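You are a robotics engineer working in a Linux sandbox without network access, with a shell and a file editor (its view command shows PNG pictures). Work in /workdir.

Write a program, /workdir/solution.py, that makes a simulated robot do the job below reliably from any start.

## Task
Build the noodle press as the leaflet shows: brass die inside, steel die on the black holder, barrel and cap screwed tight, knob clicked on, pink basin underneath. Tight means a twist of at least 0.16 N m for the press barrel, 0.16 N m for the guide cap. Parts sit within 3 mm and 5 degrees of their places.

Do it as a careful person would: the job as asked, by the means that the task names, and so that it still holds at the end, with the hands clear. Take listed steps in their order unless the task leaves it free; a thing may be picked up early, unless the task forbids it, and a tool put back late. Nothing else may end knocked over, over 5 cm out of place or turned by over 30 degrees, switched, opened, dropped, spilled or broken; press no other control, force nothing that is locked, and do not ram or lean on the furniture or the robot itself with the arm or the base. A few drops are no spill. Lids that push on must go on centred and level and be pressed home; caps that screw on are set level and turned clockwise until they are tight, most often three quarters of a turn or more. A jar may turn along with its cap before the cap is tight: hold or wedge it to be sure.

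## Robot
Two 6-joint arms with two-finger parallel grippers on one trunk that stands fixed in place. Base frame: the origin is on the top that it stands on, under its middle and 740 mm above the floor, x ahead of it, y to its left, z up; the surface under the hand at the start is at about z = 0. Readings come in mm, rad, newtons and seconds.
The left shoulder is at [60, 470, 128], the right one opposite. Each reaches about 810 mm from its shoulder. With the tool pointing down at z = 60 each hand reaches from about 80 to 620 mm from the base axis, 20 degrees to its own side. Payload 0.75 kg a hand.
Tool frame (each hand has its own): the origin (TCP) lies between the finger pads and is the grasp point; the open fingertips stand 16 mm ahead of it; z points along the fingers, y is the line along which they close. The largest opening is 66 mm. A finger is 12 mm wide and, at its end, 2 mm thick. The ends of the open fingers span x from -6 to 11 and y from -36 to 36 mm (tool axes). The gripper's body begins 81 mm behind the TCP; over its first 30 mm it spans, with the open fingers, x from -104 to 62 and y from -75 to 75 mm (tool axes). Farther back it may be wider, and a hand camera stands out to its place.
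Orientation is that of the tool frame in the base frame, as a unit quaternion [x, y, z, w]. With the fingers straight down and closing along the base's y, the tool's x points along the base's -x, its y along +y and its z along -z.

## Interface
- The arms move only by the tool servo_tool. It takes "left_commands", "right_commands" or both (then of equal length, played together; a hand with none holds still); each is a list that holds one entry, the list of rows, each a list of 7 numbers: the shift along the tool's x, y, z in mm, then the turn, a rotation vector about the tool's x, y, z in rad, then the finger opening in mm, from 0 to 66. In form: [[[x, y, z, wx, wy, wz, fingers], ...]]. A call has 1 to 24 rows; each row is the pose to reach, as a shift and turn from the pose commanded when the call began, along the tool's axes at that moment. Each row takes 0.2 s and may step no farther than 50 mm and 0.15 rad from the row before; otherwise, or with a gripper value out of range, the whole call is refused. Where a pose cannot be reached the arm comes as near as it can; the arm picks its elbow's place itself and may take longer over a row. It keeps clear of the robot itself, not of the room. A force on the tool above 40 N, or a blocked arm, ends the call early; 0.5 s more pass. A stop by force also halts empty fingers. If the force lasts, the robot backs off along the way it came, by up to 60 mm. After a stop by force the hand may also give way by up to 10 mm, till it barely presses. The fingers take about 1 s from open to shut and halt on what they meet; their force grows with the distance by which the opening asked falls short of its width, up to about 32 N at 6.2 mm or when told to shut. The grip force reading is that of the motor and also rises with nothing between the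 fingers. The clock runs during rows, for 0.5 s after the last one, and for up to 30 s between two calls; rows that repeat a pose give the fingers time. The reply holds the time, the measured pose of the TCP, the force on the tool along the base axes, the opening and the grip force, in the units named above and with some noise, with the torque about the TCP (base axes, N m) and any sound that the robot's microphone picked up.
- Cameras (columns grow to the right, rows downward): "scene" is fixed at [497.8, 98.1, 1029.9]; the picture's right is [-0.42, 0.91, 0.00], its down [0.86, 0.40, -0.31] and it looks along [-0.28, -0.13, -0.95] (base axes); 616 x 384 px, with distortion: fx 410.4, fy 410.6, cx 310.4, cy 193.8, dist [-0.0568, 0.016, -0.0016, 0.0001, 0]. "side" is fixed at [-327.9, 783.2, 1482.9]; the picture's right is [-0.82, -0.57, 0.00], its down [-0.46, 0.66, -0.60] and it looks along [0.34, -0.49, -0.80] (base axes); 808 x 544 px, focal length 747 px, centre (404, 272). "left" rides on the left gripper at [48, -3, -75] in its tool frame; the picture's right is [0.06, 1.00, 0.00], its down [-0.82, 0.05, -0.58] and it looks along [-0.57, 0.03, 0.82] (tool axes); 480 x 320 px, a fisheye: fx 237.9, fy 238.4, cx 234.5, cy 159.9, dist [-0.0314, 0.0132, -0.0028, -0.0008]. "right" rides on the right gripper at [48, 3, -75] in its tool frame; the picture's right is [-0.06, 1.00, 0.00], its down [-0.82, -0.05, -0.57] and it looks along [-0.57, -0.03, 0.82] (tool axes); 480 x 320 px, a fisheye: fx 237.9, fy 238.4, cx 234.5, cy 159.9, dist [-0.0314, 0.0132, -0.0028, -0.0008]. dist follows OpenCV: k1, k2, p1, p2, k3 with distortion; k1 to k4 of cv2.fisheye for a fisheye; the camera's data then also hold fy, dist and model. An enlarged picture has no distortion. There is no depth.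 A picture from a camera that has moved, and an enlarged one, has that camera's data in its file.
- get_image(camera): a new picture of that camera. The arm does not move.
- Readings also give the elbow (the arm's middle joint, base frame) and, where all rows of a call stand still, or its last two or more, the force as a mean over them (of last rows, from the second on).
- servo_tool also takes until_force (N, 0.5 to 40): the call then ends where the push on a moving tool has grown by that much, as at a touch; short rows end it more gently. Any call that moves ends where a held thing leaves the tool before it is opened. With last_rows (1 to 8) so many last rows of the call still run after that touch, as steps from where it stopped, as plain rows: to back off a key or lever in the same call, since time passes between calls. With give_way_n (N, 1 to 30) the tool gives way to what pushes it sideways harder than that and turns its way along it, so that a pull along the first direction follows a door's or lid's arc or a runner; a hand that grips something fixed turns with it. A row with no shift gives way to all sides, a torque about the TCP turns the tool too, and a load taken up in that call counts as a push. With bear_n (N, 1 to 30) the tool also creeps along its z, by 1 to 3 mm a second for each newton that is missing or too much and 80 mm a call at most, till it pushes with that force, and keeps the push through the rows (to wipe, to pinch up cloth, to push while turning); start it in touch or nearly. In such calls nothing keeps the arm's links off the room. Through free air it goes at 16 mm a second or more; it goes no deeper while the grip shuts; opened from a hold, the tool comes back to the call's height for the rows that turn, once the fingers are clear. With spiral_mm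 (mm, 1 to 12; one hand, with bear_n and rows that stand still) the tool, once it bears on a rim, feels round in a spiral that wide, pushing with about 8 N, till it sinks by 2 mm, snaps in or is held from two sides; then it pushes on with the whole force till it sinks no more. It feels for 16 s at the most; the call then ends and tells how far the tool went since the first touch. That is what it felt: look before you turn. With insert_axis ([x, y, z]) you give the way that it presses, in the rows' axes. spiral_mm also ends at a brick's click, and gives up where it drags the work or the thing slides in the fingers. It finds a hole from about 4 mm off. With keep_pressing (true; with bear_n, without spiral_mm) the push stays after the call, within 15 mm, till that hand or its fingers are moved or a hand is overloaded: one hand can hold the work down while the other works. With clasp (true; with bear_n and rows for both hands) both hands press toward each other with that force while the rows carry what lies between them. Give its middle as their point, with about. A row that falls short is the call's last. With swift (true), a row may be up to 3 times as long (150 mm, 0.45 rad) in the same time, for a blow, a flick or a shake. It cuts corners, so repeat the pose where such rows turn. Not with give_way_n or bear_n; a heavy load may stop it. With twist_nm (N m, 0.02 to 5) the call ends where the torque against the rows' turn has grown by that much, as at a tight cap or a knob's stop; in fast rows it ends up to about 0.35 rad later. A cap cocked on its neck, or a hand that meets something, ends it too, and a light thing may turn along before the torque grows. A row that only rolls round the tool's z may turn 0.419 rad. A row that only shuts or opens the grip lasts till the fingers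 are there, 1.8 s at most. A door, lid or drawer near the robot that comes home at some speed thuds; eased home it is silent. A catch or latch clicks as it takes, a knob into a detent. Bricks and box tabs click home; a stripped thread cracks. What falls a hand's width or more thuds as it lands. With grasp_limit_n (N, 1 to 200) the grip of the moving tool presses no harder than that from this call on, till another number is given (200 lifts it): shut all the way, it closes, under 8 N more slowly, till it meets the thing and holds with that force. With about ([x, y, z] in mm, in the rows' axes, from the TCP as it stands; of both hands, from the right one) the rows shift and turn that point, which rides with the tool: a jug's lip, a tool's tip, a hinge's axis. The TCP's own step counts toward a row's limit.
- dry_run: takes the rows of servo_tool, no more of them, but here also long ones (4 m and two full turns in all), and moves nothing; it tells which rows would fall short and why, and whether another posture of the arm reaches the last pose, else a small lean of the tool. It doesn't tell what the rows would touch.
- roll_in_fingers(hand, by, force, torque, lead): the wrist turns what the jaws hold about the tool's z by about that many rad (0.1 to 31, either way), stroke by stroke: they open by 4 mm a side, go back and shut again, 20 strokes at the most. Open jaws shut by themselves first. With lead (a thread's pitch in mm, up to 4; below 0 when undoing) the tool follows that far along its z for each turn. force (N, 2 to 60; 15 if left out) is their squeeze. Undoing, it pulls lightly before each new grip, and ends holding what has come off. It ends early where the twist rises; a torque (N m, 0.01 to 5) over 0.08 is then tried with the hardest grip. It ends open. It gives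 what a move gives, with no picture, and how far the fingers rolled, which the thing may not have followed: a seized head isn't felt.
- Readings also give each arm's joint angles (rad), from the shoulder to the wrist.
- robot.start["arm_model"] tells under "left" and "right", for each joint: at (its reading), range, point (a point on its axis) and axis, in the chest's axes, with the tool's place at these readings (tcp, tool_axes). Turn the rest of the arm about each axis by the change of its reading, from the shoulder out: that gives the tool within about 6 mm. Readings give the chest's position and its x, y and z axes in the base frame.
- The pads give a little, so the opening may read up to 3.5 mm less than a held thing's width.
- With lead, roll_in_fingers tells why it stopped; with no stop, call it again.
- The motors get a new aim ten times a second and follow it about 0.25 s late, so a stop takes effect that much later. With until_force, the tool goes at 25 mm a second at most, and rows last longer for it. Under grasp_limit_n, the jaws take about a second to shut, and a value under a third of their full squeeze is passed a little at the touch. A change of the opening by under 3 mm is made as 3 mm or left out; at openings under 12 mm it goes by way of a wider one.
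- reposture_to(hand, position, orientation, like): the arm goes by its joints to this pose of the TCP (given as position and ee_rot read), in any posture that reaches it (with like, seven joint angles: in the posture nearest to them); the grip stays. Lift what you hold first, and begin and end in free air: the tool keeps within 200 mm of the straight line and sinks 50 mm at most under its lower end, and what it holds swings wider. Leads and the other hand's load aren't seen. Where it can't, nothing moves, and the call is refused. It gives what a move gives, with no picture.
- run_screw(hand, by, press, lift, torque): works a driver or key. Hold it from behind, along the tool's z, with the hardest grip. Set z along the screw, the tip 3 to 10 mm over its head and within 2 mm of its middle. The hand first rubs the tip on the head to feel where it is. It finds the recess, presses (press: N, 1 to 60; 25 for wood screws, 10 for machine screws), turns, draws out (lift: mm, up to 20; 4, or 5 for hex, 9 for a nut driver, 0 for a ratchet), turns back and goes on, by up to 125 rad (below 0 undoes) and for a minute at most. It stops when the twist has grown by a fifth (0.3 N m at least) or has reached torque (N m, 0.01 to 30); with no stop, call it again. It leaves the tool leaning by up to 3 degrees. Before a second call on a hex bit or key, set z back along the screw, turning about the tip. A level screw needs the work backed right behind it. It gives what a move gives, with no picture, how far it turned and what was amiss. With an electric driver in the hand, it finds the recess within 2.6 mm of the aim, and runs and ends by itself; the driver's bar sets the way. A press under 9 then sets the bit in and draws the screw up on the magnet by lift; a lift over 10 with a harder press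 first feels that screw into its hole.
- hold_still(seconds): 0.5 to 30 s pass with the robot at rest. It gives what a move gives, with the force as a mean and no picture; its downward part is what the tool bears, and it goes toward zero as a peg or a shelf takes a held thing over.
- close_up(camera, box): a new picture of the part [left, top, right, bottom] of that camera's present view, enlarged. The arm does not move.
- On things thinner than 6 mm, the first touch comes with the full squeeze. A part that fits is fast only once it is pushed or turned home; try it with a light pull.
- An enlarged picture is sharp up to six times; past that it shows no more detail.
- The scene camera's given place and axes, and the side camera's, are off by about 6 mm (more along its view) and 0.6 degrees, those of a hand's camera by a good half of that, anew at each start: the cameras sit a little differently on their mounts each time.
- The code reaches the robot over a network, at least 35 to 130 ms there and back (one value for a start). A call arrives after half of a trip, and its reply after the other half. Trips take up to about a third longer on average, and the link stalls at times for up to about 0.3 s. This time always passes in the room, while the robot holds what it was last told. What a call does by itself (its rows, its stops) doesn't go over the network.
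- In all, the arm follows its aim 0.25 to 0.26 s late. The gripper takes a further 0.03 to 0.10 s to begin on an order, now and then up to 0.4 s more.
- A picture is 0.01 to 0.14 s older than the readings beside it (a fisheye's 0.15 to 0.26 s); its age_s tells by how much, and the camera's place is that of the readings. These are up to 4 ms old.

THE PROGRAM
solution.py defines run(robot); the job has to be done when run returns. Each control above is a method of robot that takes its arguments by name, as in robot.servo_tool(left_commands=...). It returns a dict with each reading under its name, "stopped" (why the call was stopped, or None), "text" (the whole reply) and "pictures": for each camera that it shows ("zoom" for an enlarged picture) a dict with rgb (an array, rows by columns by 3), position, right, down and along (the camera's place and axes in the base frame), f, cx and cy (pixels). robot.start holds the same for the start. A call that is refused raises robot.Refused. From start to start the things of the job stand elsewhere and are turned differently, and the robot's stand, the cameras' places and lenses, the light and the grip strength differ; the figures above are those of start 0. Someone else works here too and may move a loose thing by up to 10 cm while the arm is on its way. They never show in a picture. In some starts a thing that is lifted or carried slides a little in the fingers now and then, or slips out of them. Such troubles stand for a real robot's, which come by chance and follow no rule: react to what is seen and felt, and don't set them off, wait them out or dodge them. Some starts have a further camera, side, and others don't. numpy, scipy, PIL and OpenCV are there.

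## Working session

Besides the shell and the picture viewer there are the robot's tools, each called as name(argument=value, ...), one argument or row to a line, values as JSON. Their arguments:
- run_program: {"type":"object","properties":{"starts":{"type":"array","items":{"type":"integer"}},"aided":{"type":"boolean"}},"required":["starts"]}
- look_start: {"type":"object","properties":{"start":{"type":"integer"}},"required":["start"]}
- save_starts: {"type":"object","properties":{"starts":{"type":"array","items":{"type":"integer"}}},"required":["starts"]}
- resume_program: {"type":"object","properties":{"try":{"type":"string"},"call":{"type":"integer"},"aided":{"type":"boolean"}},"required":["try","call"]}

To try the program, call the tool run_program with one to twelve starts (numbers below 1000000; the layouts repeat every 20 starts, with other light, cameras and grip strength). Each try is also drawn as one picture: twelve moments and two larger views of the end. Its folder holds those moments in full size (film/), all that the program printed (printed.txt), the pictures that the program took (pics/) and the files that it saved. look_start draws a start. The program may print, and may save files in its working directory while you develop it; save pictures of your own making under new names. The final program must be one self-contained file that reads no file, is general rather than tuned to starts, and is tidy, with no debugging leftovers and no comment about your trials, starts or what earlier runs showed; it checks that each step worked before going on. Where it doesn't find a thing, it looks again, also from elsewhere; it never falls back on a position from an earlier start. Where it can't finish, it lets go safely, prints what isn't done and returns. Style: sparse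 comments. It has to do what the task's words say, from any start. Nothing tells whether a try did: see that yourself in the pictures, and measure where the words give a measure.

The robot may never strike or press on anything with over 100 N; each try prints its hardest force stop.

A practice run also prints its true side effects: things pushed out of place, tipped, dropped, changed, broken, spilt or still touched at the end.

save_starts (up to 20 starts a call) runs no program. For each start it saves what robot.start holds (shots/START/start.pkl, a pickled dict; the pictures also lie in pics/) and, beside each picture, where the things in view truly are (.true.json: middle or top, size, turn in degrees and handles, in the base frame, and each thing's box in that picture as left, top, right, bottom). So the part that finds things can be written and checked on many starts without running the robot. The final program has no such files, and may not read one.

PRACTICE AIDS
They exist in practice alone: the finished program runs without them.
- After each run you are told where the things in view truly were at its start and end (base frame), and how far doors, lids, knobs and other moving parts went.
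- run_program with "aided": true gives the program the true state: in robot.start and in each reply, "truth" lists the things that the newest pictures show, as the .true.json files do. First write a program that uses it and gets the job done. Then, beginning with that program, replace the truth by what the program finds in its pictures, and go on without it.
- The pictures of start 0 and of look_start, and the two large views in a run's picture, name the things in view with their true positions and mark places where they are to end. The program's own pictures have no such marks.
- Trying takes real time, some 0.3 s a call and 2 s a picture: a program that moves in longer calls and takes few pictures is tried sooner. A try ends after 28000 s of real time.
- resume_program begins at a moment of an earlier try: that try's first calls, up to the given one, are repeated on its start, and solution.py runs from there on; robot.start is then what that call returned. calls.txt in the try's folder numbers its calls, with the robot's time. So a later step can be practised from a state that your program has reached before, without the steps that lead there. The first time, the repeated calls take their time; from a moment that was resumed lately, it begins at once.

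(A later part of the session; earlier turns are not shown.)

```bash
cd /workdir && cat src/a_geom.py src/b_view.py src/c_parts.py
```

```text
"""Builds the rice noodle press: basin, two dies, barrel, plunger, cap and knob. Units: mm, rad, N."""
from contextlib import suppress
from itertools import chain
from typing import NamedTuple

import cv2
import numpy as np
from scipy.ndimage import gaussian_filter1d
from scipy.spatial.transform import Rotation

X, Y, Z = np.eye(3)
DEG = np.pi / 180


class Trouble(Exception):
    """A step did not go as planned."""


# ---------------------------------------------------------------- geometry

def unit(v):
    return v / (np.linalg.norm(v, axis=-1, keepdims=True) + 1e-12)


def rot(v):
    return cv2.Rodrigues(np.asarray(v, float))[0]


def rotvec(R):
    return Rotation.from_matrix(R[:3, :3]).as_rotvec()


def frame(p=(0, 0, 0), R=np.eye(3)):
    T = np.eye(4)
    T[:3, :3], T[:3, 3] = R, p
    return T


def inv(T):
    return frame(-T[:3, :3].T @ T[:3, 3], T[:3, :3].T)


def carry(T, P):
    return np.asarray(P, float) @ T[:3, :3].T + T[:3, 3]


def shifted(T, d):
    return frame(d) @ T


def turned(T, w, about):
    R = rot(w)
    return frame(about - R @ about, R) @ T


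def swing(a, b):
    """The shortest rotation vector from direction a to direction b."""
    n = np.cross(a, b)
    return unit(n) * np.arctan2(np.linalg.norm(n), np.dot(a, b))


def tilt(T):
    return np.arccos(np.clip(T[2, 2], -1, 1))


def wrap(a):
    return (a + np.pi) % (2 * np.pi) - np.pi


def heading(a):
    return np.array([np.cos(a), np.sin(a), 0])


# Solids are functions that give the signed distance of points.

def cylinder(T, r, z0, z1):
    Ti = inv(T)

    def distance(P):
        Q = carry(Ti, P)
        a = np.hypot(Q[..., 0], Q[..., 1]) - r
        b = np.maximum(z0 - Q[..., 2], Q[..., 2] - z1)
        return np.hypot(np.maximum(a, 0), np.maximum(b, 0)) + np.minimum(np.maximum(a, b), 0)
    return distance


def turned_solid(T, profile):
    """A convex profile, (r, z) from top to bottom, turned about z."""
    Ti, profile = inv(T), np.array(profile, float)
    normals = unit(np.diff(profile, axis=0)[:, ::-1] * [-1, 1])
    offsets = (normals * profile[:-1]).sum(1)

    def distance(P):
        Q = carry(Ti, P)
        r, z = np.hypot(Q[..., 0], Q[..., 1]), Q[..., 2]
        return np.max([profile[-1, 1] - z, z - profile[0, 1], *(a * r + b * z - c for (a, b), c in zip(normals, offsets))], axis=0)
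    return distance


def box(T, low, high):
    Ti, low, high = inv(T), np.array(low), np.array(high)

    def distance(P):
        Q = carry(Ti, P)
        d = np.moveaxis(np.maximum(low - Q, Q - high), -1, 0).copy()
        return np.sqrt((np.maximum(d, 0) ** 2).sum(0)) + np.minimum(d.max(0), 0)
    return distance


def convex(T, faces):
    """Faces are pairs of a point and an outward normal."""
    Ti = inv(T)
    N = unit(np.array([n for _, n in faces], float))
    D = (N * np.array([p for p, _ in faces])).sum(1)
    N, D = N @ Ti[:3, :3], D - N @ Ti[:3, 3]
    return lambda P: np.max([P @ n - d for n, d in zip(N, D)], axis=0)


def distance(solids, P):
    d = np.full(np.shape(P)[:-1], 1e3)
    for solid in solids:
        d = np.minimum(d, solid(P))
    return d


def hidden(solids, P, eye, margin):
    if not len(P):
        return np.zeros(0, bool)
    middle, width = P.mean(0), np.linalg.norm(P - P.mean(0), axis=1).max() + 12
    ray = np.linspace(middle, eye, int(np.linalg.norm(eye - middle) / 20) + 2)
    solids = [solid for solid in solids if solid(ray).min() < width]
    way = eye - P
    steps = np.minimum(1.5 + 400 * np.linspace(0, 1, 56) ** 1.8, np.linalg.norm(way, axis=1, keepdims=True) - 15)
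    return distance(solids, P[:, None] + unit(way)[:, None] * steps[..., None]).min(1) < margin
# ---------------------------------------------------------------- pictures

def camera_frame(pic):
    return frame(pic["position"], Rotation.from_matrix(np.array([pic["right"], pic["down"], pic["along"]]).T).as_matrix())


class View:
    """A picture with its camera's pose; a hand's picture also has the tool's pose and the fingers."""

    def __init__(self, pic, T=None, tool=None, fingers=()):
        self.pic, self.rgb, self.tool, self.fingers = pic, pic["rgb"], tool, list(fingers)
        self.T = camera_frame(pic) if T is None else T
        self.size = np.array(self.rgb.shape[1::-1])
        log = np.log(self.rgb.astype(np.float32) + 12)
        self.tones = np.dstack([log.mean(2), log[..., 0] - log[..., 1], log[..., 1] - log[..., 2]])

    @property
    def eye(self):
        return self.T[:3, 3]

    def project(self, P):
        pic = self.pic
        x, y, z = np.moveaxis(carry(inv(self.T), P), -1, 0)
        if pic.get("model") == "fisheye":
            r = np.hypot(x, y) + 1e-9
            t = np.minimum(np.arctan2(r, z), 1.6)
            k = t * np.polyval([*pic["dist"][::-1], 1], t * t) / r
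            x, y = x * k, y * k
        else:
            x, y = np.clip(x / np.maximum(z, 1), -9, 9), np.clip(y / np.maximum(z, 1), -9, 9)
            if pic.get("model") == "radial":
                k1, k2, p1, p2, k3 = pic["dist"]
                r2 = np.minimum(x * x + y * y, 2)
                k = np.polyval([k3, k2, k1, 1], r2)
                x, y = (x * k + 2 * p1 * x * y + p2 * (r2 + 2 * x * x),
                        y * k + 2 * p2 * x * y + p1 * (r2 + 2 * y * y))
        return np.stack([pic["f"] * x + pic["cx"], pic.get("fy", pic["f"]) * y + pic["cy"]], -1) - 0.5

    def inside(self, uv, border=3):
        (w, h), u, v = self.size / 2, uv[..., 0] + 0.5, uv[..., 1] + 0.5
        ok = (np.abs(u - w) < w - border) & (np.abs(v - h) < h - border)
        return ok & (np.hypot(u - w, v - h) < 0.97 * w - border) if self.pic.get("model") == "fisheye" else ok

    def scale(self, P):
        """Pixels per mm at a point."""
        across = unit(np.cross(P - self.eye, self.T[:3, 1]))
        return float(np.linalg.norm(self.project(P + across) - self.project(P)))

    def sample(self, uv, image=None):
        uv = uv.astype(np.float32)
        image = self.tones if image is None else image
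        return cv2.remap(image, uv[..., 0], uv[..., 1], cv2.INTER_LINEAR, borderMode=cv2.BORDER_REPLICATE)


def close_up(robot, camera, view, P, half):
    middle = np.clip(view.project(P), half, view.size - half)
    return robot.close_up(camera=camera, box=[*map(float, middle - half), *map(float, middle + half)])["pictures"]["zoom"]


class FixedCamera:
    def __init__(self, robot, name):
        self.robot, self.name, self.correction = robot, name, np.eye(4)

    def view(self, pic):
        view = View(pic, self.correction @ camera_frame(pic))
        view.camera = self
        return view

    def look(self):
        return self.view(self.robot.get_image(camera=self.name)["pictures"][self.name])

    def zoom(self, view, P, radius):
        half = np.clip(radius * view.scale(P), view.size[1] / 12, view.size[1] / 2)
        return self.view(close_up(self.robot, self.name, view, P, half * view.size / view.size[1]))


# Colours as the red and warm tones by which they differ from the table's wood.
COLOURS = {"wood": (0, 0), "brass": (0.04, 0.42), "steel": (-0.17, -0.3), "walnut": (0.14, -0.08), "pink": (0.19, -0.3), "red": (0.62, -0.3)}


def table_grid(x, y, z, step):
    a, b = np.meshgrid(np.arange(*x, step), np.arange(*y, step), indexing="ij")
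    return np.stack([a, b, np.full(a.shape, z)], -1).astype(float)


def colour_share(view, P, colour):
    """How much each of the points shows a colour."""
    uv = view.project(table_grid((-60, 560), (-560, 560), 0, 10))
    tones = view.sample(uv)[view.inside(uv)]
    if len(tones) < 20:
        return np.zeros(P.shape[:-1])
    tones = tones[tones[:, 2] > np.percentile(tones[:, 2], 80) - 0.15]
    uv = view.project(P)
    tones = view.sample(uv) - np.median(tones, axis=0)
    likely = {name: np.exp(-np.hypot((tones[..., 1] - red) / 0.03, (tones[..., 2] - warm) / 0.06)) for name, (red, warm) in COLOURS.items()}
    return likely[colour] / (sum(likely.values()) + 1e-30) * np.clip((tones[..., 0] + 1.3) / 0.4, 0, 1) * view.inside(uv)


def peaks(score, least, apart, most):
    tops = np.argwhere((score == cv2.dilate(score, np.ones((2 * apart + 1,) * 2))) & (score > least))
    found = []
    for top in sorted(tops, key=lambda top: -score[tuple(top)]):
        if all(np.abs(top - other).max() > apart for other in found):
            found.append(tuple(top))
    return found[:most]


def blobs(view, colour, z, inner, outer, most=8, step=3):
    """Places at a height where a patch of a colour lies, wider than the inner and narrower than the outer radius."""
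    P = table_grid((-150, 720), (-620, 660), z, step)
    r = np.hypot(*np.mgrid[-40:41, -40:41]) * step
    disc, rim = r <= inner, (r > outer) & (r < outer + 9)
    score = cv2.filter2D(colour_share(view, P, colour).astype(np.float32), -1, disc / disc.sum() - rim / rim.sum())
    return [P[i] for i in peaks(score, 0.22, int(outer / step * 0.7), most)]


# An edge model is an array of rows: point, tangent, outward direction, and the weights of the three
# tones (bright, red, warm) that are higher inside. With no weights any contrast counts.
ANY = np.zeros(3)
BRIGHT, RED, WARM = np.eye(3)


def edge_rows(P, tangent, out, tone):
    return np.hstack([P, *(np.broadcast_to(a, P.shape) for a in (tangent, out, tone))])


def ring(centre, r, tone=ANY, n=60):
    a = (np.arange(n) + 0.5) * 2 * np.pi / n
    out = np.stack([np.cos(a), np.sin(a), 0 * a], 1)
    return edge_rows(np.asarray(centre) + r * out, np.cross(Z, out), out, tone)


def line(a, b, out, tone=ANY, step=6):
    a, b = np.array(a, float), np.array(b, float)
    n = max(1, int(np.linalg.norm(b - a) / step))
    return edge_rows(a + (np.arange(n)[:, None] + 0.5) / n * (b - a), unit(b - a), np.array(out, float), tone)


def facing(E, eye):
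    return ((eye - E[:, :3]) * E[:, 6:9]).sum(1) > 0


def lathe(profile, eye, creases=(), tone=ANY, centre=(0, 0, 0), step=2.2):
    """The outline of a convex turned shape, (r, z) from top to bottom, and the listed creases."""
    eye = eye - centre
    profile = np.array(profile, float)
    d = np.diff(profile, axis=0)
    normals = np.vstack([[0, 1], unit(np.stack([-d[:, 1], d[:, 0]], 1)), [0, -1]])
    n = int(np.clip(2 * np.pi * profile[:, 0].max() / step, 16, 110))
    parts = []
    for i, (r, z) in enumerate(profile):
        E = ring((0, 0, z), r, tone, n)
        sight = eye - E[:, :3]
        sight = np.stack([(sight * E[:, 6:9]).sum(1), sight[:, 2]], 1)
        above, below = sight @ normals[i] > 0, sight @ normals[i + 1] > 0
        mean = normals[i] + normals[i + 1]
        E[:, 6:9] = E[:, 6:9] * mean[0] + Z * mean[1]
        E[above & below, 9:] = 0
        parts.append(E[(above != below) | (above & below & (i in creases))])
    far, bearing = np.hypot(*eye[:2]) + 1e-6, np.arctan2(eye[1], eye[0])
    for (r0, z0), (r1, z1), (nr, nz) in zip(profile, profile[1:], normals[1:]):
        c = (r0 - nz / max(nr, 1e-6) * (eye[2] - z0)) / far
        if abs(c) < 1 and np.hypot(r1 - r0, z1 - z0) > step:
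            for side in (1, -1):
                u = heading(bearing + side * np.arccos(c))
                parts.append(line(u * r0 + Z * z0, u * r1 + Z * z1, u * nr + Z * nz, tone, step))
    E = np.vstack(parts)
    E[:, :3] += centre
    return E


def image_edges(view, E, T):
    P = carry(T, E[:, :3])
    uv = view.project(P)
    along = unit(view.project(P + 0.2 * E[:, 3:6] @ T[:3, :3].T) - uv)
    normal = along[:, ::-1] * [1, -1]
    outward = ((view.project(P + 0.2 * E[:, 6:9] @ T[:3, :3].T) - uv) * normal).sum(1)
    return P, uv, along, normal * np.where(outward < 0, -1, 1)[:, None]


def contrast(drop, tone):
    return np.where(tone.any(-1), np.einsum("...k,...k", drop, tone), np.sqrt(np.einsum("...k,...k", drop, drop)))


def seek_edges(view, E, T, reach):
    """For each model point the four best edges along its normal: their offsets and strengths."""
    P, uv, along, normal = image_edges(view, E, T)
    s = np.arange(-reach - 3, reach + 3.01, 0.5)
    grid = uv[:, None] + s[:, None] * normal[:, None]
    tones = sum(view.sample(grid + k * along[:, None]) for k in (-2, -1, 0, 1, 2)) / 5
    score = contrast(-2 * gaussian_filter1d(tones, 1.8, axis=1, order=1), E[:, None, 9:])
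    a, b, c = score[:, :-2], score[:, 1:-1], score[:, 2:]
    s = s[1:-1]
    peak = (b >= a) & (b > c) & (b > 0.012) & (np.abs(s) <= reach)
    k = np.arange(len(E))[:, None], np.argsort(-b * peak * np.exp(-(s / reach) ** 2), axis=1)[:, :4]
    offset = s[k[1]] + 0.25 * (a[k] - c[k]) / np.minimum(a[k] - 2 * b[k] + c[k], -1e-9)
    strength = peak[k] * np.tanh(b[k] / 0.04)
    strength *= (b[k] / (b[k].max(1, keepdims=True) + 1e-9)).clip(0, 1) ** 0.3
    return P, uv, normal, np.where(peak[k], offset, 0), strength


def visible_edges(view, model, T, others):
    eye = carry(inv(T), view.eye)
    E = model.edges(eye)
    P = carry(T, E[:, :3])
    foreshortened = np.linalg.norm(np.cross(unit(E[:, :3] - eye), E[:, 3:6]), axis=1) < np.arange(len(E)) * 0.618 % 1
    keep = view.inside(view.project(P)) & ~foreshortened
    keep[keep] = ~hidden(model.solids(T), P[keep], view.eye, -0.7)
    keep[keep] = ~hidden([*others, *view.fingers], P[keep], view.eye, 0.8)
    return E[keep]


def slide(view, model, T, others, reach):
    """Shifts a model across the line of sight, by up to reach mm, to where its edges match best."""
    E = visible_edges(view, model, T, others)
    if len(E) < 12:
        return T, 0.0
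    E = E[::len(E) // 120 + 1]
    P, uv, _, normal = image_edges(view, E, T)
    middle = P.mean(0)
    pixels = reach * view.scale(middle)
    step = max(1.0, pixels / 16)
    soft = cv2.GaussianBlur(view.tones, (0, 0), 0.8 * step)
    a = np.arange(-pixels, pixels + 0.01, step)
    shifts = np.stack(np.meshgrid(a, a), -1).reshape(-1, 2)
    at = uv + shifts[:, None]
    drop = view.sample(at - step * normal, soft) - view.sample(at + step * normal, soft)
    score = (np.tanh(contrast(drop, E[:, 9:]) / 0.2) * view.inside(at)).mean(1)
    best = (score - 0.03 * (shifts ** 2).sum(1) / pixels ** 2).argmax()
    sight = unit(middle - view.eye)
    across = unit(np.cross(view.T[:3, 1], sight))
    plane = np.array([across, np.cross(sight, across)])
    J = view.project(middle + plane) - view.project(middle)
    return shifted(T, np.linalg.solve(J.T, shifts[best]) @ plane), float(score[best])


def consensus(J, offsets, strength, soft, off, spread, draws):
    """The small motion that the most edges agree on, from random draws of edges, and its information."""
    prior = np.diag(spread ** -2.0)
    J, offsets, n = J / soft[:, None], offsets / soft[:, None], np.arange(len(J))

    def gains(x, widen=1.0):
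        return strength / (1 + ((offsets - (x @ J.T)[..., None]) / widen) ** 2) ** 2

    def merit(x):
        return gains(x).max(-1).sum(-1) - (((x + off) / spread) ** 2).sum(-1)

    starts = np.zeros((1, 6))
    if draws and strength.any():
        random = np.random.default_rng(0)
        chance = strength.max(1) * (((J @ np.linalg.inv(J.T @ J + prior)) * J).sum(1) + 3 / len(J))
        i = random.choice(len(J), (draws, 7), p=chance / chance.sum())
        k = (strength[i] * random.random((draws, 7, 4))).argmax(-1)
        Jt = np.swapaxes(J[i], 1, 2)
        x = np.linalg.solve(Jt @ J[i] + prior, Jt @ offsets[i, k][..., None] - (prior @ off)[:, None])[..., 0]
        starts = np.vstack([starts, x[np.argsort(-merit(x))[:8]]])
    results = []
    for x in starts:
        for widen in (2, 1.4, 1, 1, 1):
            gain = gains(x, widen)
            k = gain.argmax(1)
            Jw = 0.25 * J.T * gain[n, k]
            x = np.linalg.solve(Jw @ J + prior, Jw @ offsets[n, k] - prior @ off)
        results.append((x, Jw @ J))
    return max(results, key=lambda result: merit(result[0]))


class Fit(NamedTuple):
    pose: np.ndarray
    share: float
    information: np.ndarray


def fit(views, model, T, spread, reaches, others=(), axes=np.eye(3), prior=None):
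    """Fits a model's edges to pictures, seeking within each reach (mm) in turn. spread (mm, rad, along
    axes) tells how far it may lie from the prior. share is the part of the edges that match."""
    prior = T if prior is None else prior
    for reach in reaches:
        pivot, found = carry(T, model.middle), []
        for view in views:
            E = visible_edges(view, model, T, others)
            if len(E) >= 4:
                scale = view.scale(carry(T, E[:, :3].mean(0)))
                pixels = max(2.0, reach * scale)
                P, uv, normal, offsets, strength = seek_edges(view, E, T, pixels)
                G = np.stack([((view.project(P + 0.1 * e) - uv) * normal).sum(1) * 10 for e in np.eye(3)], 1)
                found.append((np.hstack([G @ axes, np.cross(P - pivot, G) @ axes]), offsets, strength,
                              np.full(len(E), max(0.6, pixels / 5)), np.full(len(E), max(0.9, 0.3 * scale))))
        if sum(len(part[0]) for part in found) < 20:
            return Fit(T, 0.0, np.zeros((6, 6)))
        J, offsets, strength, soft, near = map(np.concatenate, zip(*found))
        off = np.r_[(pivot - carry(prior, model.middle)) @ axes, rotvec(T @ inv(prior)) @ axes]
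        x, information = consensus(J, offsets, strength, soft, off, np.array(spread, float), 500 * (reach > 1.6))
        T = shifted(turned(T, axes @ x[3:], pivot), axes @ x[:3])
    return Fit(T, float((np.sqrt(strength) * (np.abs(offsets - (J @ x)[:, None]) < near[:, None])).max(1).mean()), information)


# ---------------------------------------------------------------- parts

class Part:
    """A turned part: z runs along its axis from the middle of its foot.

    pieces: convex profiles with their creases. patch: height, inner and outer radius of its colour.
    tilts: how it may rest on the table. across: its width at the height hold, where the tool's
    point pad takes it. seat: its foot in the stand's frame. gates: heights over the seat where
    it has to pass a tight place. play, slack: how far aside and how high it may seem when seated."""
    holes, hole, tone, tight, fast = (), 0, ANY, None, True
    play, slack = 3.0, 2.5
    leans, best_lean, lean_cost = range(-55, 56, 5), 10, 1 / 30

    def __init__(self):
        self.profile = np.vstack([profile for profile, _ in self.pieces])
        self.radius, self.height = self.profile.max(0)
        self.middle, self.size = self.height / 2 * Z, max(1.2 * self.radius, 0.6 * self.height)
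        self.opening = min(66, self.across + 24)
        self.pose, self.last, self.mounted, self.turns = None, None, False, 0.0

    @property
    def done(self):
        return self.mounted and self.fast

    def fills(self, width):
        return -5 < width - self.across < 4

    def outline(self, eye):
        return np.vstack([lathe(profile, eye, creases, self.tone) for profile, creases in self.pieces])

    def marks(self, eye):
        return [ring(p + self.height * Z, self.hole, -BRIGHT, int(6 + 3 * self.hole)) for p in self.holes if eye[2] > self.height]

    def edges(self, eye):
        return np.vstack([self.outline(eye), *self.marks(eye)])

    def solids(self, T):
        return [turned_solid(T, profile) for profile, _ in self.pieces]

    def balls(self, n=12):
        """Small balls (x, y, z, radius) along the part's rims."""
        return np.array([[*(r - 2) * heading(a)[:2], np.clip(z, 2, self.height - 2), 2] for profile, _ in self.pieces
                         for r, z in (profile[0], max(profile), profile[-1]) for a in np.arange(n) * 2 * np.pi / n])

    def exposed(self, view, T, others):
        """How much of the part a view shows."""
        P = carry(T, self.outline(carry(inv(T), view.eye))[::3, :3])
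        return (view.inside(view.project(P)) & ~hidden([*others, *view.fingers], P, view.eye, -2)).mean()

    def lowest(self, T):
        return T[2, 3] + (self.profile[:, 1] * T[2, 2] - self.profile[:, 0] * np.sin(tilt(T))).min()

    def resting(self, place, degrees, yaw=0.0):
        """The pose on the table with its middle over a place."""
        T = frame(place, rot(yaw * Z) @ rot(degrees * DEG * Y)) @ frame(-self.middle)
        return shifted(T, -self.lowest(T) * Z)

    def rested(self, T):
        """The pose without the tilt that the camera's errors give it."""
        return turned(T, swing(T[:3, 2], Z), carry(T, self.hold * Z)) if tilt(T) < 0.06 else T

    def locate(self, view, T, spread, reach, others, axes=np.eye(3), prior=None):
        prior = T if prior is None else prior
        plain = Outline(self) if len(self.holes) > 1 else self
        T = slide(view, plain, T, others, reach)[0] if reach else T
        T = fit([view], plain, T, spread, [5, 3, 1.7], others, axes, prior).pose
        if len(self.holes) > 1:
            E = np.vstack(self.marks(T[2, 2] * 500 * Z))
            rims = np.array([E[:, :3] + d * E[:, 6:9] for d in (-0.5, 0.5)])
            turns = [frame(R=rot(a * Z)) for a in np.arange(0, 60, 2) * DEG]
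            turn = max(turns, key=lambda U: np.diff(view.sample(view.project(carry(T @ U, rims)))[..., 0].mean(1)))
            T = T @ turn
            prior = prior @ frame(R=rot(rotvec(inv(prior) @ T) * Z))
        return fit([view], self, T, spread, [1.7, 1, 0.6], others, axes, prior)

    def grasp(self, lean, height=None):
        """The tool's pose in the part's frame."""
        R = attitude(0, lean * DEG)
        return frame(((height or self.hold) + 3 * abs(np.sin(lean * DEG))) * Z - R @ self.pad, R)

    def grasps(self):
        """Grasps, each with how much it is to be avoided: leaning far forward, the camera loses the stand."""
        return [(self.grasp(lean), self.lean_cost * abs(lean - self.best_lean) + (lean > 45)) for lean in self.leans]

    def ways_in(self):
        """Places of the foot, from the seat, that lead to it."""
        return [[(self.gates[0] + 15) * Z, 0 * Z]]


class Outline:
    def __init__(self, part):
        self.edges, self.solids, self.middle = part.outline, part.solids, part.middle


def circle_of(n, r, start=0.0):
    return [r * heading(start + 2 * np.pi * i / n) for i in range(n)]


class Die(Part):
    pieces = ([(20.2, 15), (21, 14.2), (21, 4.6)], ()), ([(13.9, 4.6), (13.9, 1.2), (12.5, 0)], ())
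    patch, tilts, mass = (12, 15, 27), (0, 180), 0.1
    across, hold, pad, gates = 42, 9, np.array([4, 0, 14.0]), (5,)

    def marks(self, eye):
        return super().marks(eye) if eye[2] > 0 else [ring(p, self.hole, -BRIGHT, int(6 + 3 * self.hole)) for p in self.holes]


class BrassDie(Die):
    name, colour, tone = "brass die", "brass", WARM
    holes, hole = [0 * X, *circle_of(6, 5.5), *circle_of(12, 11, 15 * DEG)], 1.07
    seat = NECK - 5 * Z


class SteelDie(Die):
    name, colour = "steel die", "steel"
    holes, hole = [0 * X, *circle_of(6, 9.1)], 2.6
    seat = HOLDER - 5 * Z


class Barrel(Part):
    name, colour = "barrel", "steel"
    pieces = ([(24.3, 85), (25, 74), (25, 19.1)], (0,)), ([(25, 19.1), (28.3, 17.1), (28.3, 0)], (0, 1, 2))
    patch, tilts, mass = (32, 18, 55), (93, 0, 180), 0.3
    across, hold, pad = 50, 50, np.array([2, 0, 4.0])
    leans, best_lean, lean_cost = range(-110, 111, 10), 0, 1 / 150
    seat, gates, slack = 92 * Z, (11,), 4
    tight, turning, fast = 85.7, 60, False

    def marks(self, eye):
        return [ring(85 * Z, 22.1)] if eye[2] > 85 else [ring(0 * Z, 22)] if eye[2] < 0 else []


class Plunger(Part):
    name, colour = "plunger", "steel"
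    pieces = (([(3.2, 125), (5, 123.2), (5, 108.6)], ()), ([(5.9, 108.6), (5.9, 14.4)], ()),
              ([(20, 14.4), (20.8, 13.5), (20.8, 0)], ()))
    patch, tilts, mass = (11, 15, 30), (0, 98), 0.2
    across, hold, pad = 12, 90, np.array([2, 0, 5.0])
    leans, best_lean, lean_cost = range(-100, 101, 5), 20, 1 / 60
    seat, gates, play, slack = 103 * Z, (68,), 6, 12


class Cap(Part):
    name, colour, tone = "cap", "brass", WARM
    pieces = ([(27.4, 21), (28.5, 19.5), (28.5, 0)], ()),
    holes, hole = [0 * X], 6.8
    patch, tilts, mass = (16, 23, 36), (0, 180, 90), 0.15
    across, hold, pad = 57, 10, np.array([3, 0, 10.0])
    best_lean = 20
    seat, gates, slack = 163 * Z, (65, 8), 3
    tight, turning, fast = 157, 12, False

    def marks(self, eye):
        return super().marks(eye) if eye[2] > 0 else [ring(0 * Z, 25)]


class Knob(Part):
    name, colour = "knob", "walnut"
    pieces = (([(15.5, 36), (20.2, 34.5), (22.1, 32.6), (23, 30.3), (23, 21.8), (21.6, 19.3), (13, 14)], ()),
              ([(13, 14), (13, 0)], ()))
    patch, tilts, mass = (27, 17, 32), (0, 180, 90, 65), 0.03
    across, hold, pad = 46, 26, np.array([3, 0, 8.0])
    best_lean = 20
    seat, gates, play, slack, fast = 212 * Z, (16,), 4.5, 5, False


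class Basin(Part):
    name, colour = "basin", "pink"
    pieces = ([(70, 46.5), (63.5, 25.4), (48.5, 0.5)], (0,)),
    patch, tilts, mass = (35, 55, 80), (0,), 0.06
    across, hold, pad = 3, 35, np.array([3, 0, 5.0])
    seat, gates, play = 4 * Z, (3,), 2.2

    def grasps(self):
        """The fingers straddle the wall."""
        turns = [(rot(-17 * DEG * X) @ attitude(yaw, lean * DEG), lean) for yaw in (0, np.pi) for lean in range(-30, 41, 10)]
        return [(frame((0, 65, self.hold) - R @ self.pad, R), abs(lean) / 40) for R, lean in turns]

    def ways_in(self):
        low = np.array([-16, 0, 10])
        return [[low + 110 * heading(a) + 85 * Z, low + 110 * heading(a), low, 0 * Z] for a in (95 * DEG, 135 * DEG, 180 * DEG)]
```

```bash
cd /workdir && cat src/d_arm.py
```

```text
# ---------------------------------------------------------------- arms

DOWN = np.diag([-1.0, 1, -1])
LOW = np.array([-0.95, -1.75, 0.5, -2.95, 0.25, -2.95])
HIGH = np.array([1.315, 1.18, 3.0, 2.95, 2.15, 2.95])
# Each joint's dead band (rad): unloaded, and for each N m that it bears; its sag under the arm and under a load.
FRICTION, BINDING = np.array([4.7, 2.6, 3.5, 3.2, 2.6, 5.6]) / 1000, np.array([0, 1.12, 1.12, 1, 1, 0]) / 1000
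SAG, GIVE = np.array([0, 2.3, 2.1, 6, 6, 0]) / 1000, np.array([0, 6, 6, 20, 20, 20]) / 1000


def attitude(yaw, lean=0.0, side=0.0):
    """Fingers down, leaning toward the heading yaw; the camera looks that way too."""
    return rot(yaw * Z) @ rot(-lean * Y) @ rot(side * X) @ DOWN


def spin(axis, a):
    return Rotation.from_rotvec(np.multiply.outer(np.ravel(a), axis)).as_matrix().reshape(np.shape(a) + (3, 3))


def forward(q):
    """The tool's poses and the elbow's places, from the shoulder."""
    upper = spin(Z, q[..., 0]) @ spin(Y, q[..., 1])
    fore = upper @ spin(Y, q[..., 2])
    elbow = upper @ [59.55, 0, 300]
    T = np.tile(np.eye(4), q.shape[:-1] + (1, 1))
    T[..., :3, :3] = fore @ spin(Z, q[..., 3]) @ spin(Y, q[..., 4]) @ spin(Z, q[..., 5])
    T[..., :3, 3] = elbow + 300 * fore[..., 2] + 199.7 * T[..., :3, 2]
    return T, elbow


def backward(T):
    """The joint angles; out of reach the elbow comes out straight."""
    x, y, z = np.moveaxis(T[..., :3, 3] - 199.7 * T[..., :3, 2], -1, 0)
    upper, kink = np.hypot(59.55, 300), np.arctan2(59.55, 300)
    bend = np.arccos(np.clip((x * x + y * y + z * z - upper ** 2 - 300 ** 2) / (600 * upper), -1, 1))
    waist = np.arctan2(y, x)
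    shoulder = np.arctan2(np.hypot(x, y), z) - np.arctan2(300 * np.sin(bend), upper + 300 * np.cos(bend)) - kink
    M = np.swapaxes(spin(Z, waist) @ spin(Y, shoulder + bend + kink), -1, -2) @ T[..., :3, :3]
    return np.stack([waist, shoulder, bend + kink, np.arctan2(M[..., 1, 2], M[..., 0, 2]),
                     np.arccos(np.clip(M[..., 2, 2], -1, 1)), np.arctan2(M[..., 2, 1], -M[..., 2, 0])], -1)


def between(A, B, n):
    d, w = B[:3, 3] - A[:3, 3], rotvec(B @ inv(A))
    return np.array([frame(A[:3, 3] + k * d, rot(k * w) @ A[:3, :3]) for k in np.arange(1, n + 1) / n])


def gap(A, B):
    return np.linalg.norm(B[:3, 3] - A[:3, 3]), np.linalg.norm(rotvec(B @ inv(A)))


def hand_balls(width):
    """Balls (x, y, z, radius) that cover the hand."""
    balls = []
    for z in (16, 8, 0, -10, -22, -36, -50, -64):
        k = 16 - z
        balls += [(x, s * (width / 2 + y), z, 1 + k / 14) for s in (1, -1) for x in (-1.2 - 0.36 * k, 4, 9.6 + 0.2 * k) for y in (0.1 * k, 2 + 0.44 * k)]
    balls += [(x, y, z, 20) for x in (-18, 18) for y in np.linspace(-62, 62, 6) for z in (-92, -112)]
    balls += [(x, y, z, 20) for x in (-50, -76, -102) for y in (-15, 15) for z in (-110, -135)]
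    balls += [(52, 0, -80, 22), (45, 0, -105, 22)] + [(0, 0, z, 42) for z in (-140, -170, -200)]
    return np.array(balls)


class Arm:
    """Poses and joint angles are the true ones, as the camera has calibrated them, unless named motor."""

    def __init__(self, robot, side):
        self.robot, self.side = robot, side
        self.shoulder = np.array([60, 470 if side == "left" else -470, 128.0])
        self.errors, self.trim, self.sightings, self.base_doubt = np.zeros(21), np.eye(4), [], 15
        self.read(robot.start)
        self.aim, self.opening, self.held, self.holding = self.motor_pose, 66.0, None, None
        self.usual = self.motor
        self.park = backward(frame((240, -0.04 * self.shoulder[1], 172), DOWN))
        self.bias, self.adrift = np.zeros(6), True
        self.given_mount = inv(self.motor_pose) @ camera_frame(robot.start["pictures"][side])
        self.mount, self.knows_fingers = self.given_mount, False

    def read(self, reply):
        self.reply, self.width = reply, reply[self.side + "_gripper_width"]
        self.motor_pose = frame(reply[self.side + "_position"], Rotation.from_quat(reply[self.side + "_ee_rot"]).as_matrix())
        self.motor = backward(shifted(self.motor_pose, -self.shoulder))

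    def corrected(self, motor, errors):
        return motor + errors[:6] + errors[6:12] * (motor - self.usual)

    def motor_for(self, q):
        return (q - self.errors[:6] + self.errors[6:12] * self.usual) / (1 + self.errors[6:12])

    def room(self, q):
        """How far a posture keeps from the joints' limits."""
        motor = self.motor_for(q) * [-np.sign(self.shoulder[1]), 1, 1, 1, 1, 1]
        return np.minimum(motor - LOW, HIGH - motor).min(-1)

    def base(self):
        return self.trim @ frame(self.shoulder + self.errors[12:15])

    def flange(self):
        return frame(self.errors[15:18], rot(self.errors[18:]))

    def pose_at(self, q):
        return self.base() @ forward(q)[0] @ self.flange()

    def joints_for(self, T):
        return backward(inv(self.base()) @ T @ inv(self.flange()))

    @property
    def joints(self):
        return self.corrected(self.motor, self.errors)

    @property
    def pose(self):
        return self.pose_at(self.joints)

    @property
    def foot(self):
        """Where the held part's foot is."""
        return carry(self.pose, self.holding[:3, 3])

    @property
    def twist(self):
        """The torque with which the hand turns clockwise, seen from above."""
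        return self.reply[self.side + "_moment"][2]

    @property
    def parked(self):
        return np.abs(self.joints - self.park).max() < 0.15

    def bearing(self, P):
        return np.arctan2(*(P - self.shoulder)[1::-1])

    def solid(self):
        T, elbow = forward(self.joints)
        wrist = carry(T, -199.7 * Z)
        centres = carry(self.base(), np.vstack([np.linspace(0 * Z, elbow, 6), np.linspace(elbow, wrist, 7), np.linspace(wrist, T[:3, 3], 4)]))
        radii = np.r_[np.full(13, 60), 70, 125, 100, 50]
        return lambda P: (np.linalg.norm(P[..., None, :] - centres, axis=-1) - radii).min(-1)

    # --- seeing

    def view(self, pic):
        motor = backward(shifted(camera_frame(pic) @ inv(self.given_mount), -self.shoulder))
        tool = self.pose_at(self.corrected(motor, self.errors))
        view = View(pic, tool @ self.mount, tool, Fingers(self.width).shape(tool))
        view.camera = self
        self.motor = view.motor = motor
        return view

    def look(self):
        return self.view(self.robot.get_image(camera=self.side)["pictures"][self.side])

    def zoom(self, view, P, radius):
        half = radius * view.scale(P)
        if half > 170:
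            return view
        return self.view(close_up(self.robot, self.side, view, P, np.clip(half, 40, 150) * np.ones(2)))

    def find_fingers(self, pic):
        """Measures where the camera sits on the hand."""
        view, fingers = View(pic, self.given_mount), Fingers(self.width)
        T = slide(view, fingers, ORIGIN, (), 8)[0]
        T, share, _ = fit([view], fingers, T, [4, 4, 5, 0.004, 0.004, 0.004], [6, 5, 3, 2, 1, 0.5], prior=ORIGIN)
        note("fingers", self.side, share, T[:3, 3])
        if share > 0.8:
            self.mount, self.knows_fingers = inv(T) @ self.given_mount, True

    def calibrate(self, view, seen, stand):
        """Fits the arm's errors to all views of the stand so far; what is left of the last is trimmed off."""
        doubt = np.linalg.inv(seen.information + np.diag(np.repeat([30, 0.1], 3) ** -2.0))
        weight = np.linalg.cholesky(np.linalg.inv(doubt + np.diag(np.repeat([0.4, 0.002], 3) ** 2))).T
        self.sightings.append((view.motor, inv(seen.pose) @ view.T, weight))
        left = self.refit(stand)
        local = np.diag(np.repeat([2, 0.003], 3) ** 2)
        x = -local @ np.linalg.solve(local + doubt, left)
        self.trim = shifted(turned(ORIGIN, x[3:], carry(stand, Stand.middle)), x[:3])

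    def refit(self, stand):
        motors, cameras, weights = map(np.array, zip(*self.sightings))
        cameras = stand @ cameras
        spread = np.repeat([0.04, 0.008, self.base_doubt, 0.8, 0.004], [6, 6, 3, 3, 3])
        spread[14] = 1.5

        def misses(x):
            e = x * spread
            T = frame(self.shoulder + e[12:15]) @ forward(self.corrected(motors, e))[0] @ frame(e[15:18], rot(e[18:])) @ self.mount
            turn = Rotation.from_matrix(T[:, :3, :3] @ np.swapaxes(cameras[:, :3, :3], 1, 2)).as_rotvec()
            return np.hstack([(T - cameras)[:, :3, 3] + np.cross(turn, carry(stand, Stand.middle) - cameras[:, :3, 3]), turn])

        def misfit(x):
            return np.r_[(weights @ misses(x)[..., None]).ravel(), x]

        x = self.errors / spread
        for step in range(4):
            r = misfit(x)
            J = np.stack([(misfit(x + 1e-4 * e) - r) / 1e-4 for e in np.eye(len(x))], 1)
            w = 1 / (1 + (r / 4) ** 2) if step and len(motors) > 4 else np.ones(len(r))
            x = x - np.linalg.solve((J.T * w) @ J, (J.T * w) @ r)
        self.errors, self.trim = x * spread, np.eye(4)
        return misses(x)[-1]

    # --- moving

    def band(self, motor):
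        """The middle and the half-width of the commands that leave the joints at rest."""
        T, elbow = forward(motor[..., None, :] + np.eye(7, 6) * 1e-4)
        own = elbow[..., 2] + 1.5 * T[..., 2, 3] - 210 * T[..., 2, 2]
        load = self.held.mass * (T[..., 2, :] @ self.holding @ np.r_[self.held.middle, 1]) if self.held else 0 * own
        own, load = (98.1 * (height[..., 6:] - height[..., :6]) for height in (own, load))
        return motor + self.bias - SAG * own - GIVE * load, FRICTION + BINDING * np.abs(own + load)

    def motor_poses(self, motor):
        return frame(self.shoulder) @ forward(np.array(motor))[0]

    def rezero(self):
        """Sets the commanded pose outright: rows are relative to it, and it isn't told."""
        aim = self.motor_poses(self.band(self.motor)[0])
        try:
            self.read(self.robot.reposture_to(hand=self.side, position=aim[:3, 3].tolist(), like=self.reply[self.side + "_joint angles"],
                                              orientation=Rotation.from_matrix(aim[:3, :3]).as_quat().tolist()))
        except self.robot.Refused:
            return
        self.aim, self.adrift = self.motor_pose if self.reply["stopped"] else aim, False

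    def send(self, aims, opening=None, **options):
        """Plays motor poses as rows. Returns why the call was stopped, or None."""
        self.opening = self.opening if opening is None else float(opening)
        far, angle = gap(self.aim, aims[0])
        aims = [*between(self.aim, aims[0], int(max(far / 45, angle / 0.14)) + 1), *aims[1:]][:24]
        rows = [[*map(float, D[:3, 3]), *map(float, rotvec(D)), self.opening] for D in inv(self.aim) @ np.array(aims)]
        before = self.motor_pose
        self.read(self.robot.servo_tool(**{self.side + "_commands": [rows]}, **options))
        text = self.reply["text"]
        stopped = self.reply["stopped"] or ("out of reach" if "out of reach" in text else None)
        if stopped:
            self.aim, self.adrift = self.motor_pose, "now the measured one" not in text
        elif "bear_n" in options:
            self.aim, self.adrift = shifted(self.aim, (self.motor_pose - before)[:3, 3]), True
        else:
            self.aim = aims[-1]
        if self.held and self.opening == 0 and ("left the tool" in text or self.width < self.held.across - 7):
            part, self.held = self.held, None
            part.last = carry(self.pose @ self.holding, part.middle)
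            raise Trouble(f"the {part.name} slipped out of the fingers")
        return stopped

    def follow(self, path, rest=True, **options):
        """Follows joint angles row by row, leading each joint by its friction."""
        motors = self.motor_for(np.array(path))
        middles, halves = self.band(motors)
        push, pushes = np.zeros(6), []
        for step in np.diff([self.motor, *motors], axis=0):
            push = np.clip(push + step / 0.0015, -1, 1)
            pushes.append(push)
        aims = list(middles + halves * pushes)
        aims = list(self.motor_poses(aims + [aims[-1], aims[-1], middles[-1]] if rest else aims))
        while aims:
            stopped = self.send(aims[:22], **options)
            if stopped:
                return stopped
            aims = aims[22:]

    def paced(self, corners, step=30):
        """Rows along straight lines in joint space, with a soft start and end."""
        dense = np.vstack([np.linspace(a, b, 40) for a, b in zip(corners, corners[1:])])
        T = forward(dense)[0]
        turn = Rotation.from_matrix(T[1:, :3, :3] @ np.swapaxes(T[:-1, :3, :3], 1, 2)).magnitude()
        cost = np.max([np.linalg.norm(np.diff(T[:, :3, 3], axis=0), axis=1) / step, turn / 0.105,
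                       np.abs(np.diff(dense, axis=0)).max(1) / 0.14], axis=0)
        s = np.r_[0, np.cumsum(cost + 1e-9)]
        n = int(s[-1]) + 3
        speed = np.minimum(1, np.minimum(np.arange(n) + 1, n - np.arange(n)) / 2.5)
        at = np.cumsum(speed) / speed.sum() * s[-1]
        return np.stack([np.interp(at, s, column) for column in dense.T], 1)

    def straight(self, T, step=12, **options):
        far, angle = gap(self.pose, T)
        path = self.joints_for(between(self.pose, T, int(max(far / step, angle / 0.07)) + 1))
        if self.room(path).min() < -0.12 or np.abs(np.diff([self.joints, *path], axis=0)).max() > 0.6:
            raise Trouble(f"the {self.side} arm can't reach that far")
        return self.follow(path, **options)

    def move(self, T, step=12):
        stopped = self.straight(T, step)
        if stopped:
            raise Trouble(f"the {self.side} arm was stopped: {stopped}")

    def bear(self, force, rows, **options):
        """Creeps down till the hand pushes with a force."""
        return self.send([self.aim] * rows, bear_n=force, insert_axis=[*map(float, -self.pose[2, :3])], **options)

    def settle(self, T, point, across, height, tries=8):
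        """Steps up to a pose till a point of the tool's frame is in its place. The wrist takes the last steps."""
        for _ in range(tries):
            miss, angle = carry(T, point) - carry(self.pose, point), gap(self.pose, T)[1]
            aside = np.hypot(*miss[:2])
            if aside < across and abs(miss[2]) < height and angle < 0.025:
                break
            if aside < 2.2 and abs(miss[2]) < height and angle < 0.016:
                J = ((self.pose_at(self.joints + 1e-4 * np.eye(6)[3:5]) - self.pose) @ np.r_[point, 1])[:, :2] / 1e-4
                step = np.linalg.solve(J @ J.T + 900 * np.eye(2), J @ miss[:2])
                goal = self.joints + np.r_[0, 0, 0, step, 0]
                stopped = self.follow([goal])
            else:
                goal = self.joints_for(T)
                stopped = self.straight(T)
            self.bias = np.clip(self.bias + 0.4 * (goal - self.joints), -0.006, 0.006)
            if stopped:
                raise Trouble(f"the {self.side} arm was stopped: {stopped}")

    def grip(self, opening, **options):
        self.send([self.aim] * 2, opening, **options)

    def clearances(self, q, solids, balls):
        """How far each of the hand's balls, and eight along the forearm, stay from the solids at each posture."""
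        T, elbow = forward(q)
        P = balls[:, :3] @ np.swapaxes(T[..., :3, :3], -1, -2) + T[..., None, :3, 3]
        k = np.linspace(0, 1, 9)[1:, None]
        wrist = T[..., :3, 3] - 199.7 * T[..., :3, 2]
        P = np.concatenate([P, elbow[..., None, :] * k + wrist[..., None, :] * (1 - k)], -2)
        return distance(solids, carry(self.base(), P)) - np.r_[balls[:, 3], np.full(8, 42)]

    def clearance(self, q, solids):
        balls = hand_balls(max(self.width, self.opening))
        if self.held:
            load = self.held.balls()
            balls = np.vstack([balls, np.c_[carry(self.holding, load[:, :3]), load[:, 3]]])
        return self.clearances(q, solids, balls).min(-1)

    def raised(self, q, height):
        T = shifted(self.pose_at(q), height * Z)
        wrist = carry(T, -199.7 * Z) - self.shoulder
        inward = max(0, np.hypot(*wrist[:2]) - np.sqrt(max(590 ** 2 - wrist[2] ** 2, 0)))
        return self.joints_for(shifted(T, -inward * unit(wrist * [1, 1, 0])))

    def route(self, goal, solids):
        """The shortest way by joints, lifted at either end as need be, that keeps well clear."""
        start, ways = self.joints, []
        for a, b in [(0, 0), *((a, b) for a in (0, 50, 120, 200, 300) for b in (0, 50, 120, 200, 300) if a or b)]:
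            corners = [start, self.raised(start, a), self.raised(goal, b), goal]
            if self.room(np.array(corners[1:3])).min() > min(self.room(start), 0) - 0.02:
                ways.append(self.paced(corners))
        ends = self.clearance(np.array([start, goal]), solids)
        best = None
        for way in sorted(ways, key=len):
            P = self.pose_at(np.array([start, *way]))[:, :3, 3]
            wanted = np.minimum(25, np.minimum(ends[0] + 0.3 * np.linalg.norm(P - P[0], axis=1), ends[1] + 0.3 * np.linalg.norm(P - P[-1], axis=1)))
            lack = (wanted[1:] - self.clearance(way, solids)).max()
            if best is None or lack < best[0]:
                best = lack, way
            if lack < 2:
                break
        if best is None or best[0] > 14:
            raise Trouble(f"the {self.side} arm has no clear way")
        return best[1]

    def go(self, goal, solids):
        way = self.route(goal, solids)
        self.trim, self.bias = np.eye(4), np.zeros(6)
        if self.adrift:
            self.rezero()
        stopped = self.follow(way)
        if stopped:
            raise Trouble(f"the {self.side} arm was stopped: {stopped}")

    def retreat(self, solids):
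        """Draws the empty hand back by the way that gains the most room."""
        inward = unit((self.shoulder - self.pose[:3, 3]) * [1, 1, 0])
        shifts = [far * unit(lift * Z + draw * inward - self.pose[:3, 2]) for far in (25, 50) for lift in (0, 1) for draw in (0, 0.4, 1)]
        ways = [self.joints_for(between(self.pose, shifted(self.pose, d), 5)) for d in shifts]
        ways = [way for way in ways if self.room(way).min() > min(0, self.room(self.joints)) - 0.02]
        if ways:
            self.follow(max(ways, key=lambda way: np.minimum(self.clearance(way, solids), 25).sum()))

    def viewpoints(self, P, far, solids, leans=(0, 0.25, 0.5), sides=(0,)):
        """Clear postures from which the camera sees a point, just below the fingertips."""
        R = np.array([attitude(self.bearing(P) + a, b, c) for a in np.arange(-2.4, 2.5, 0.3) for b in leans for c in sides])
        T = np.tile(np.eye(4), (len(R), 1, 1))
        T[:, :3, :3], T[:, :3, 3] = R, P - R @ (self.mount[:3, 3] + far * np.array([-0.33, 0, 0.944]))
        q = self.joints_for(T)
        q = q[self.room(q) > 0.03]
        return q[self.clearance(q, solids) > 20] if len(q) else q
```

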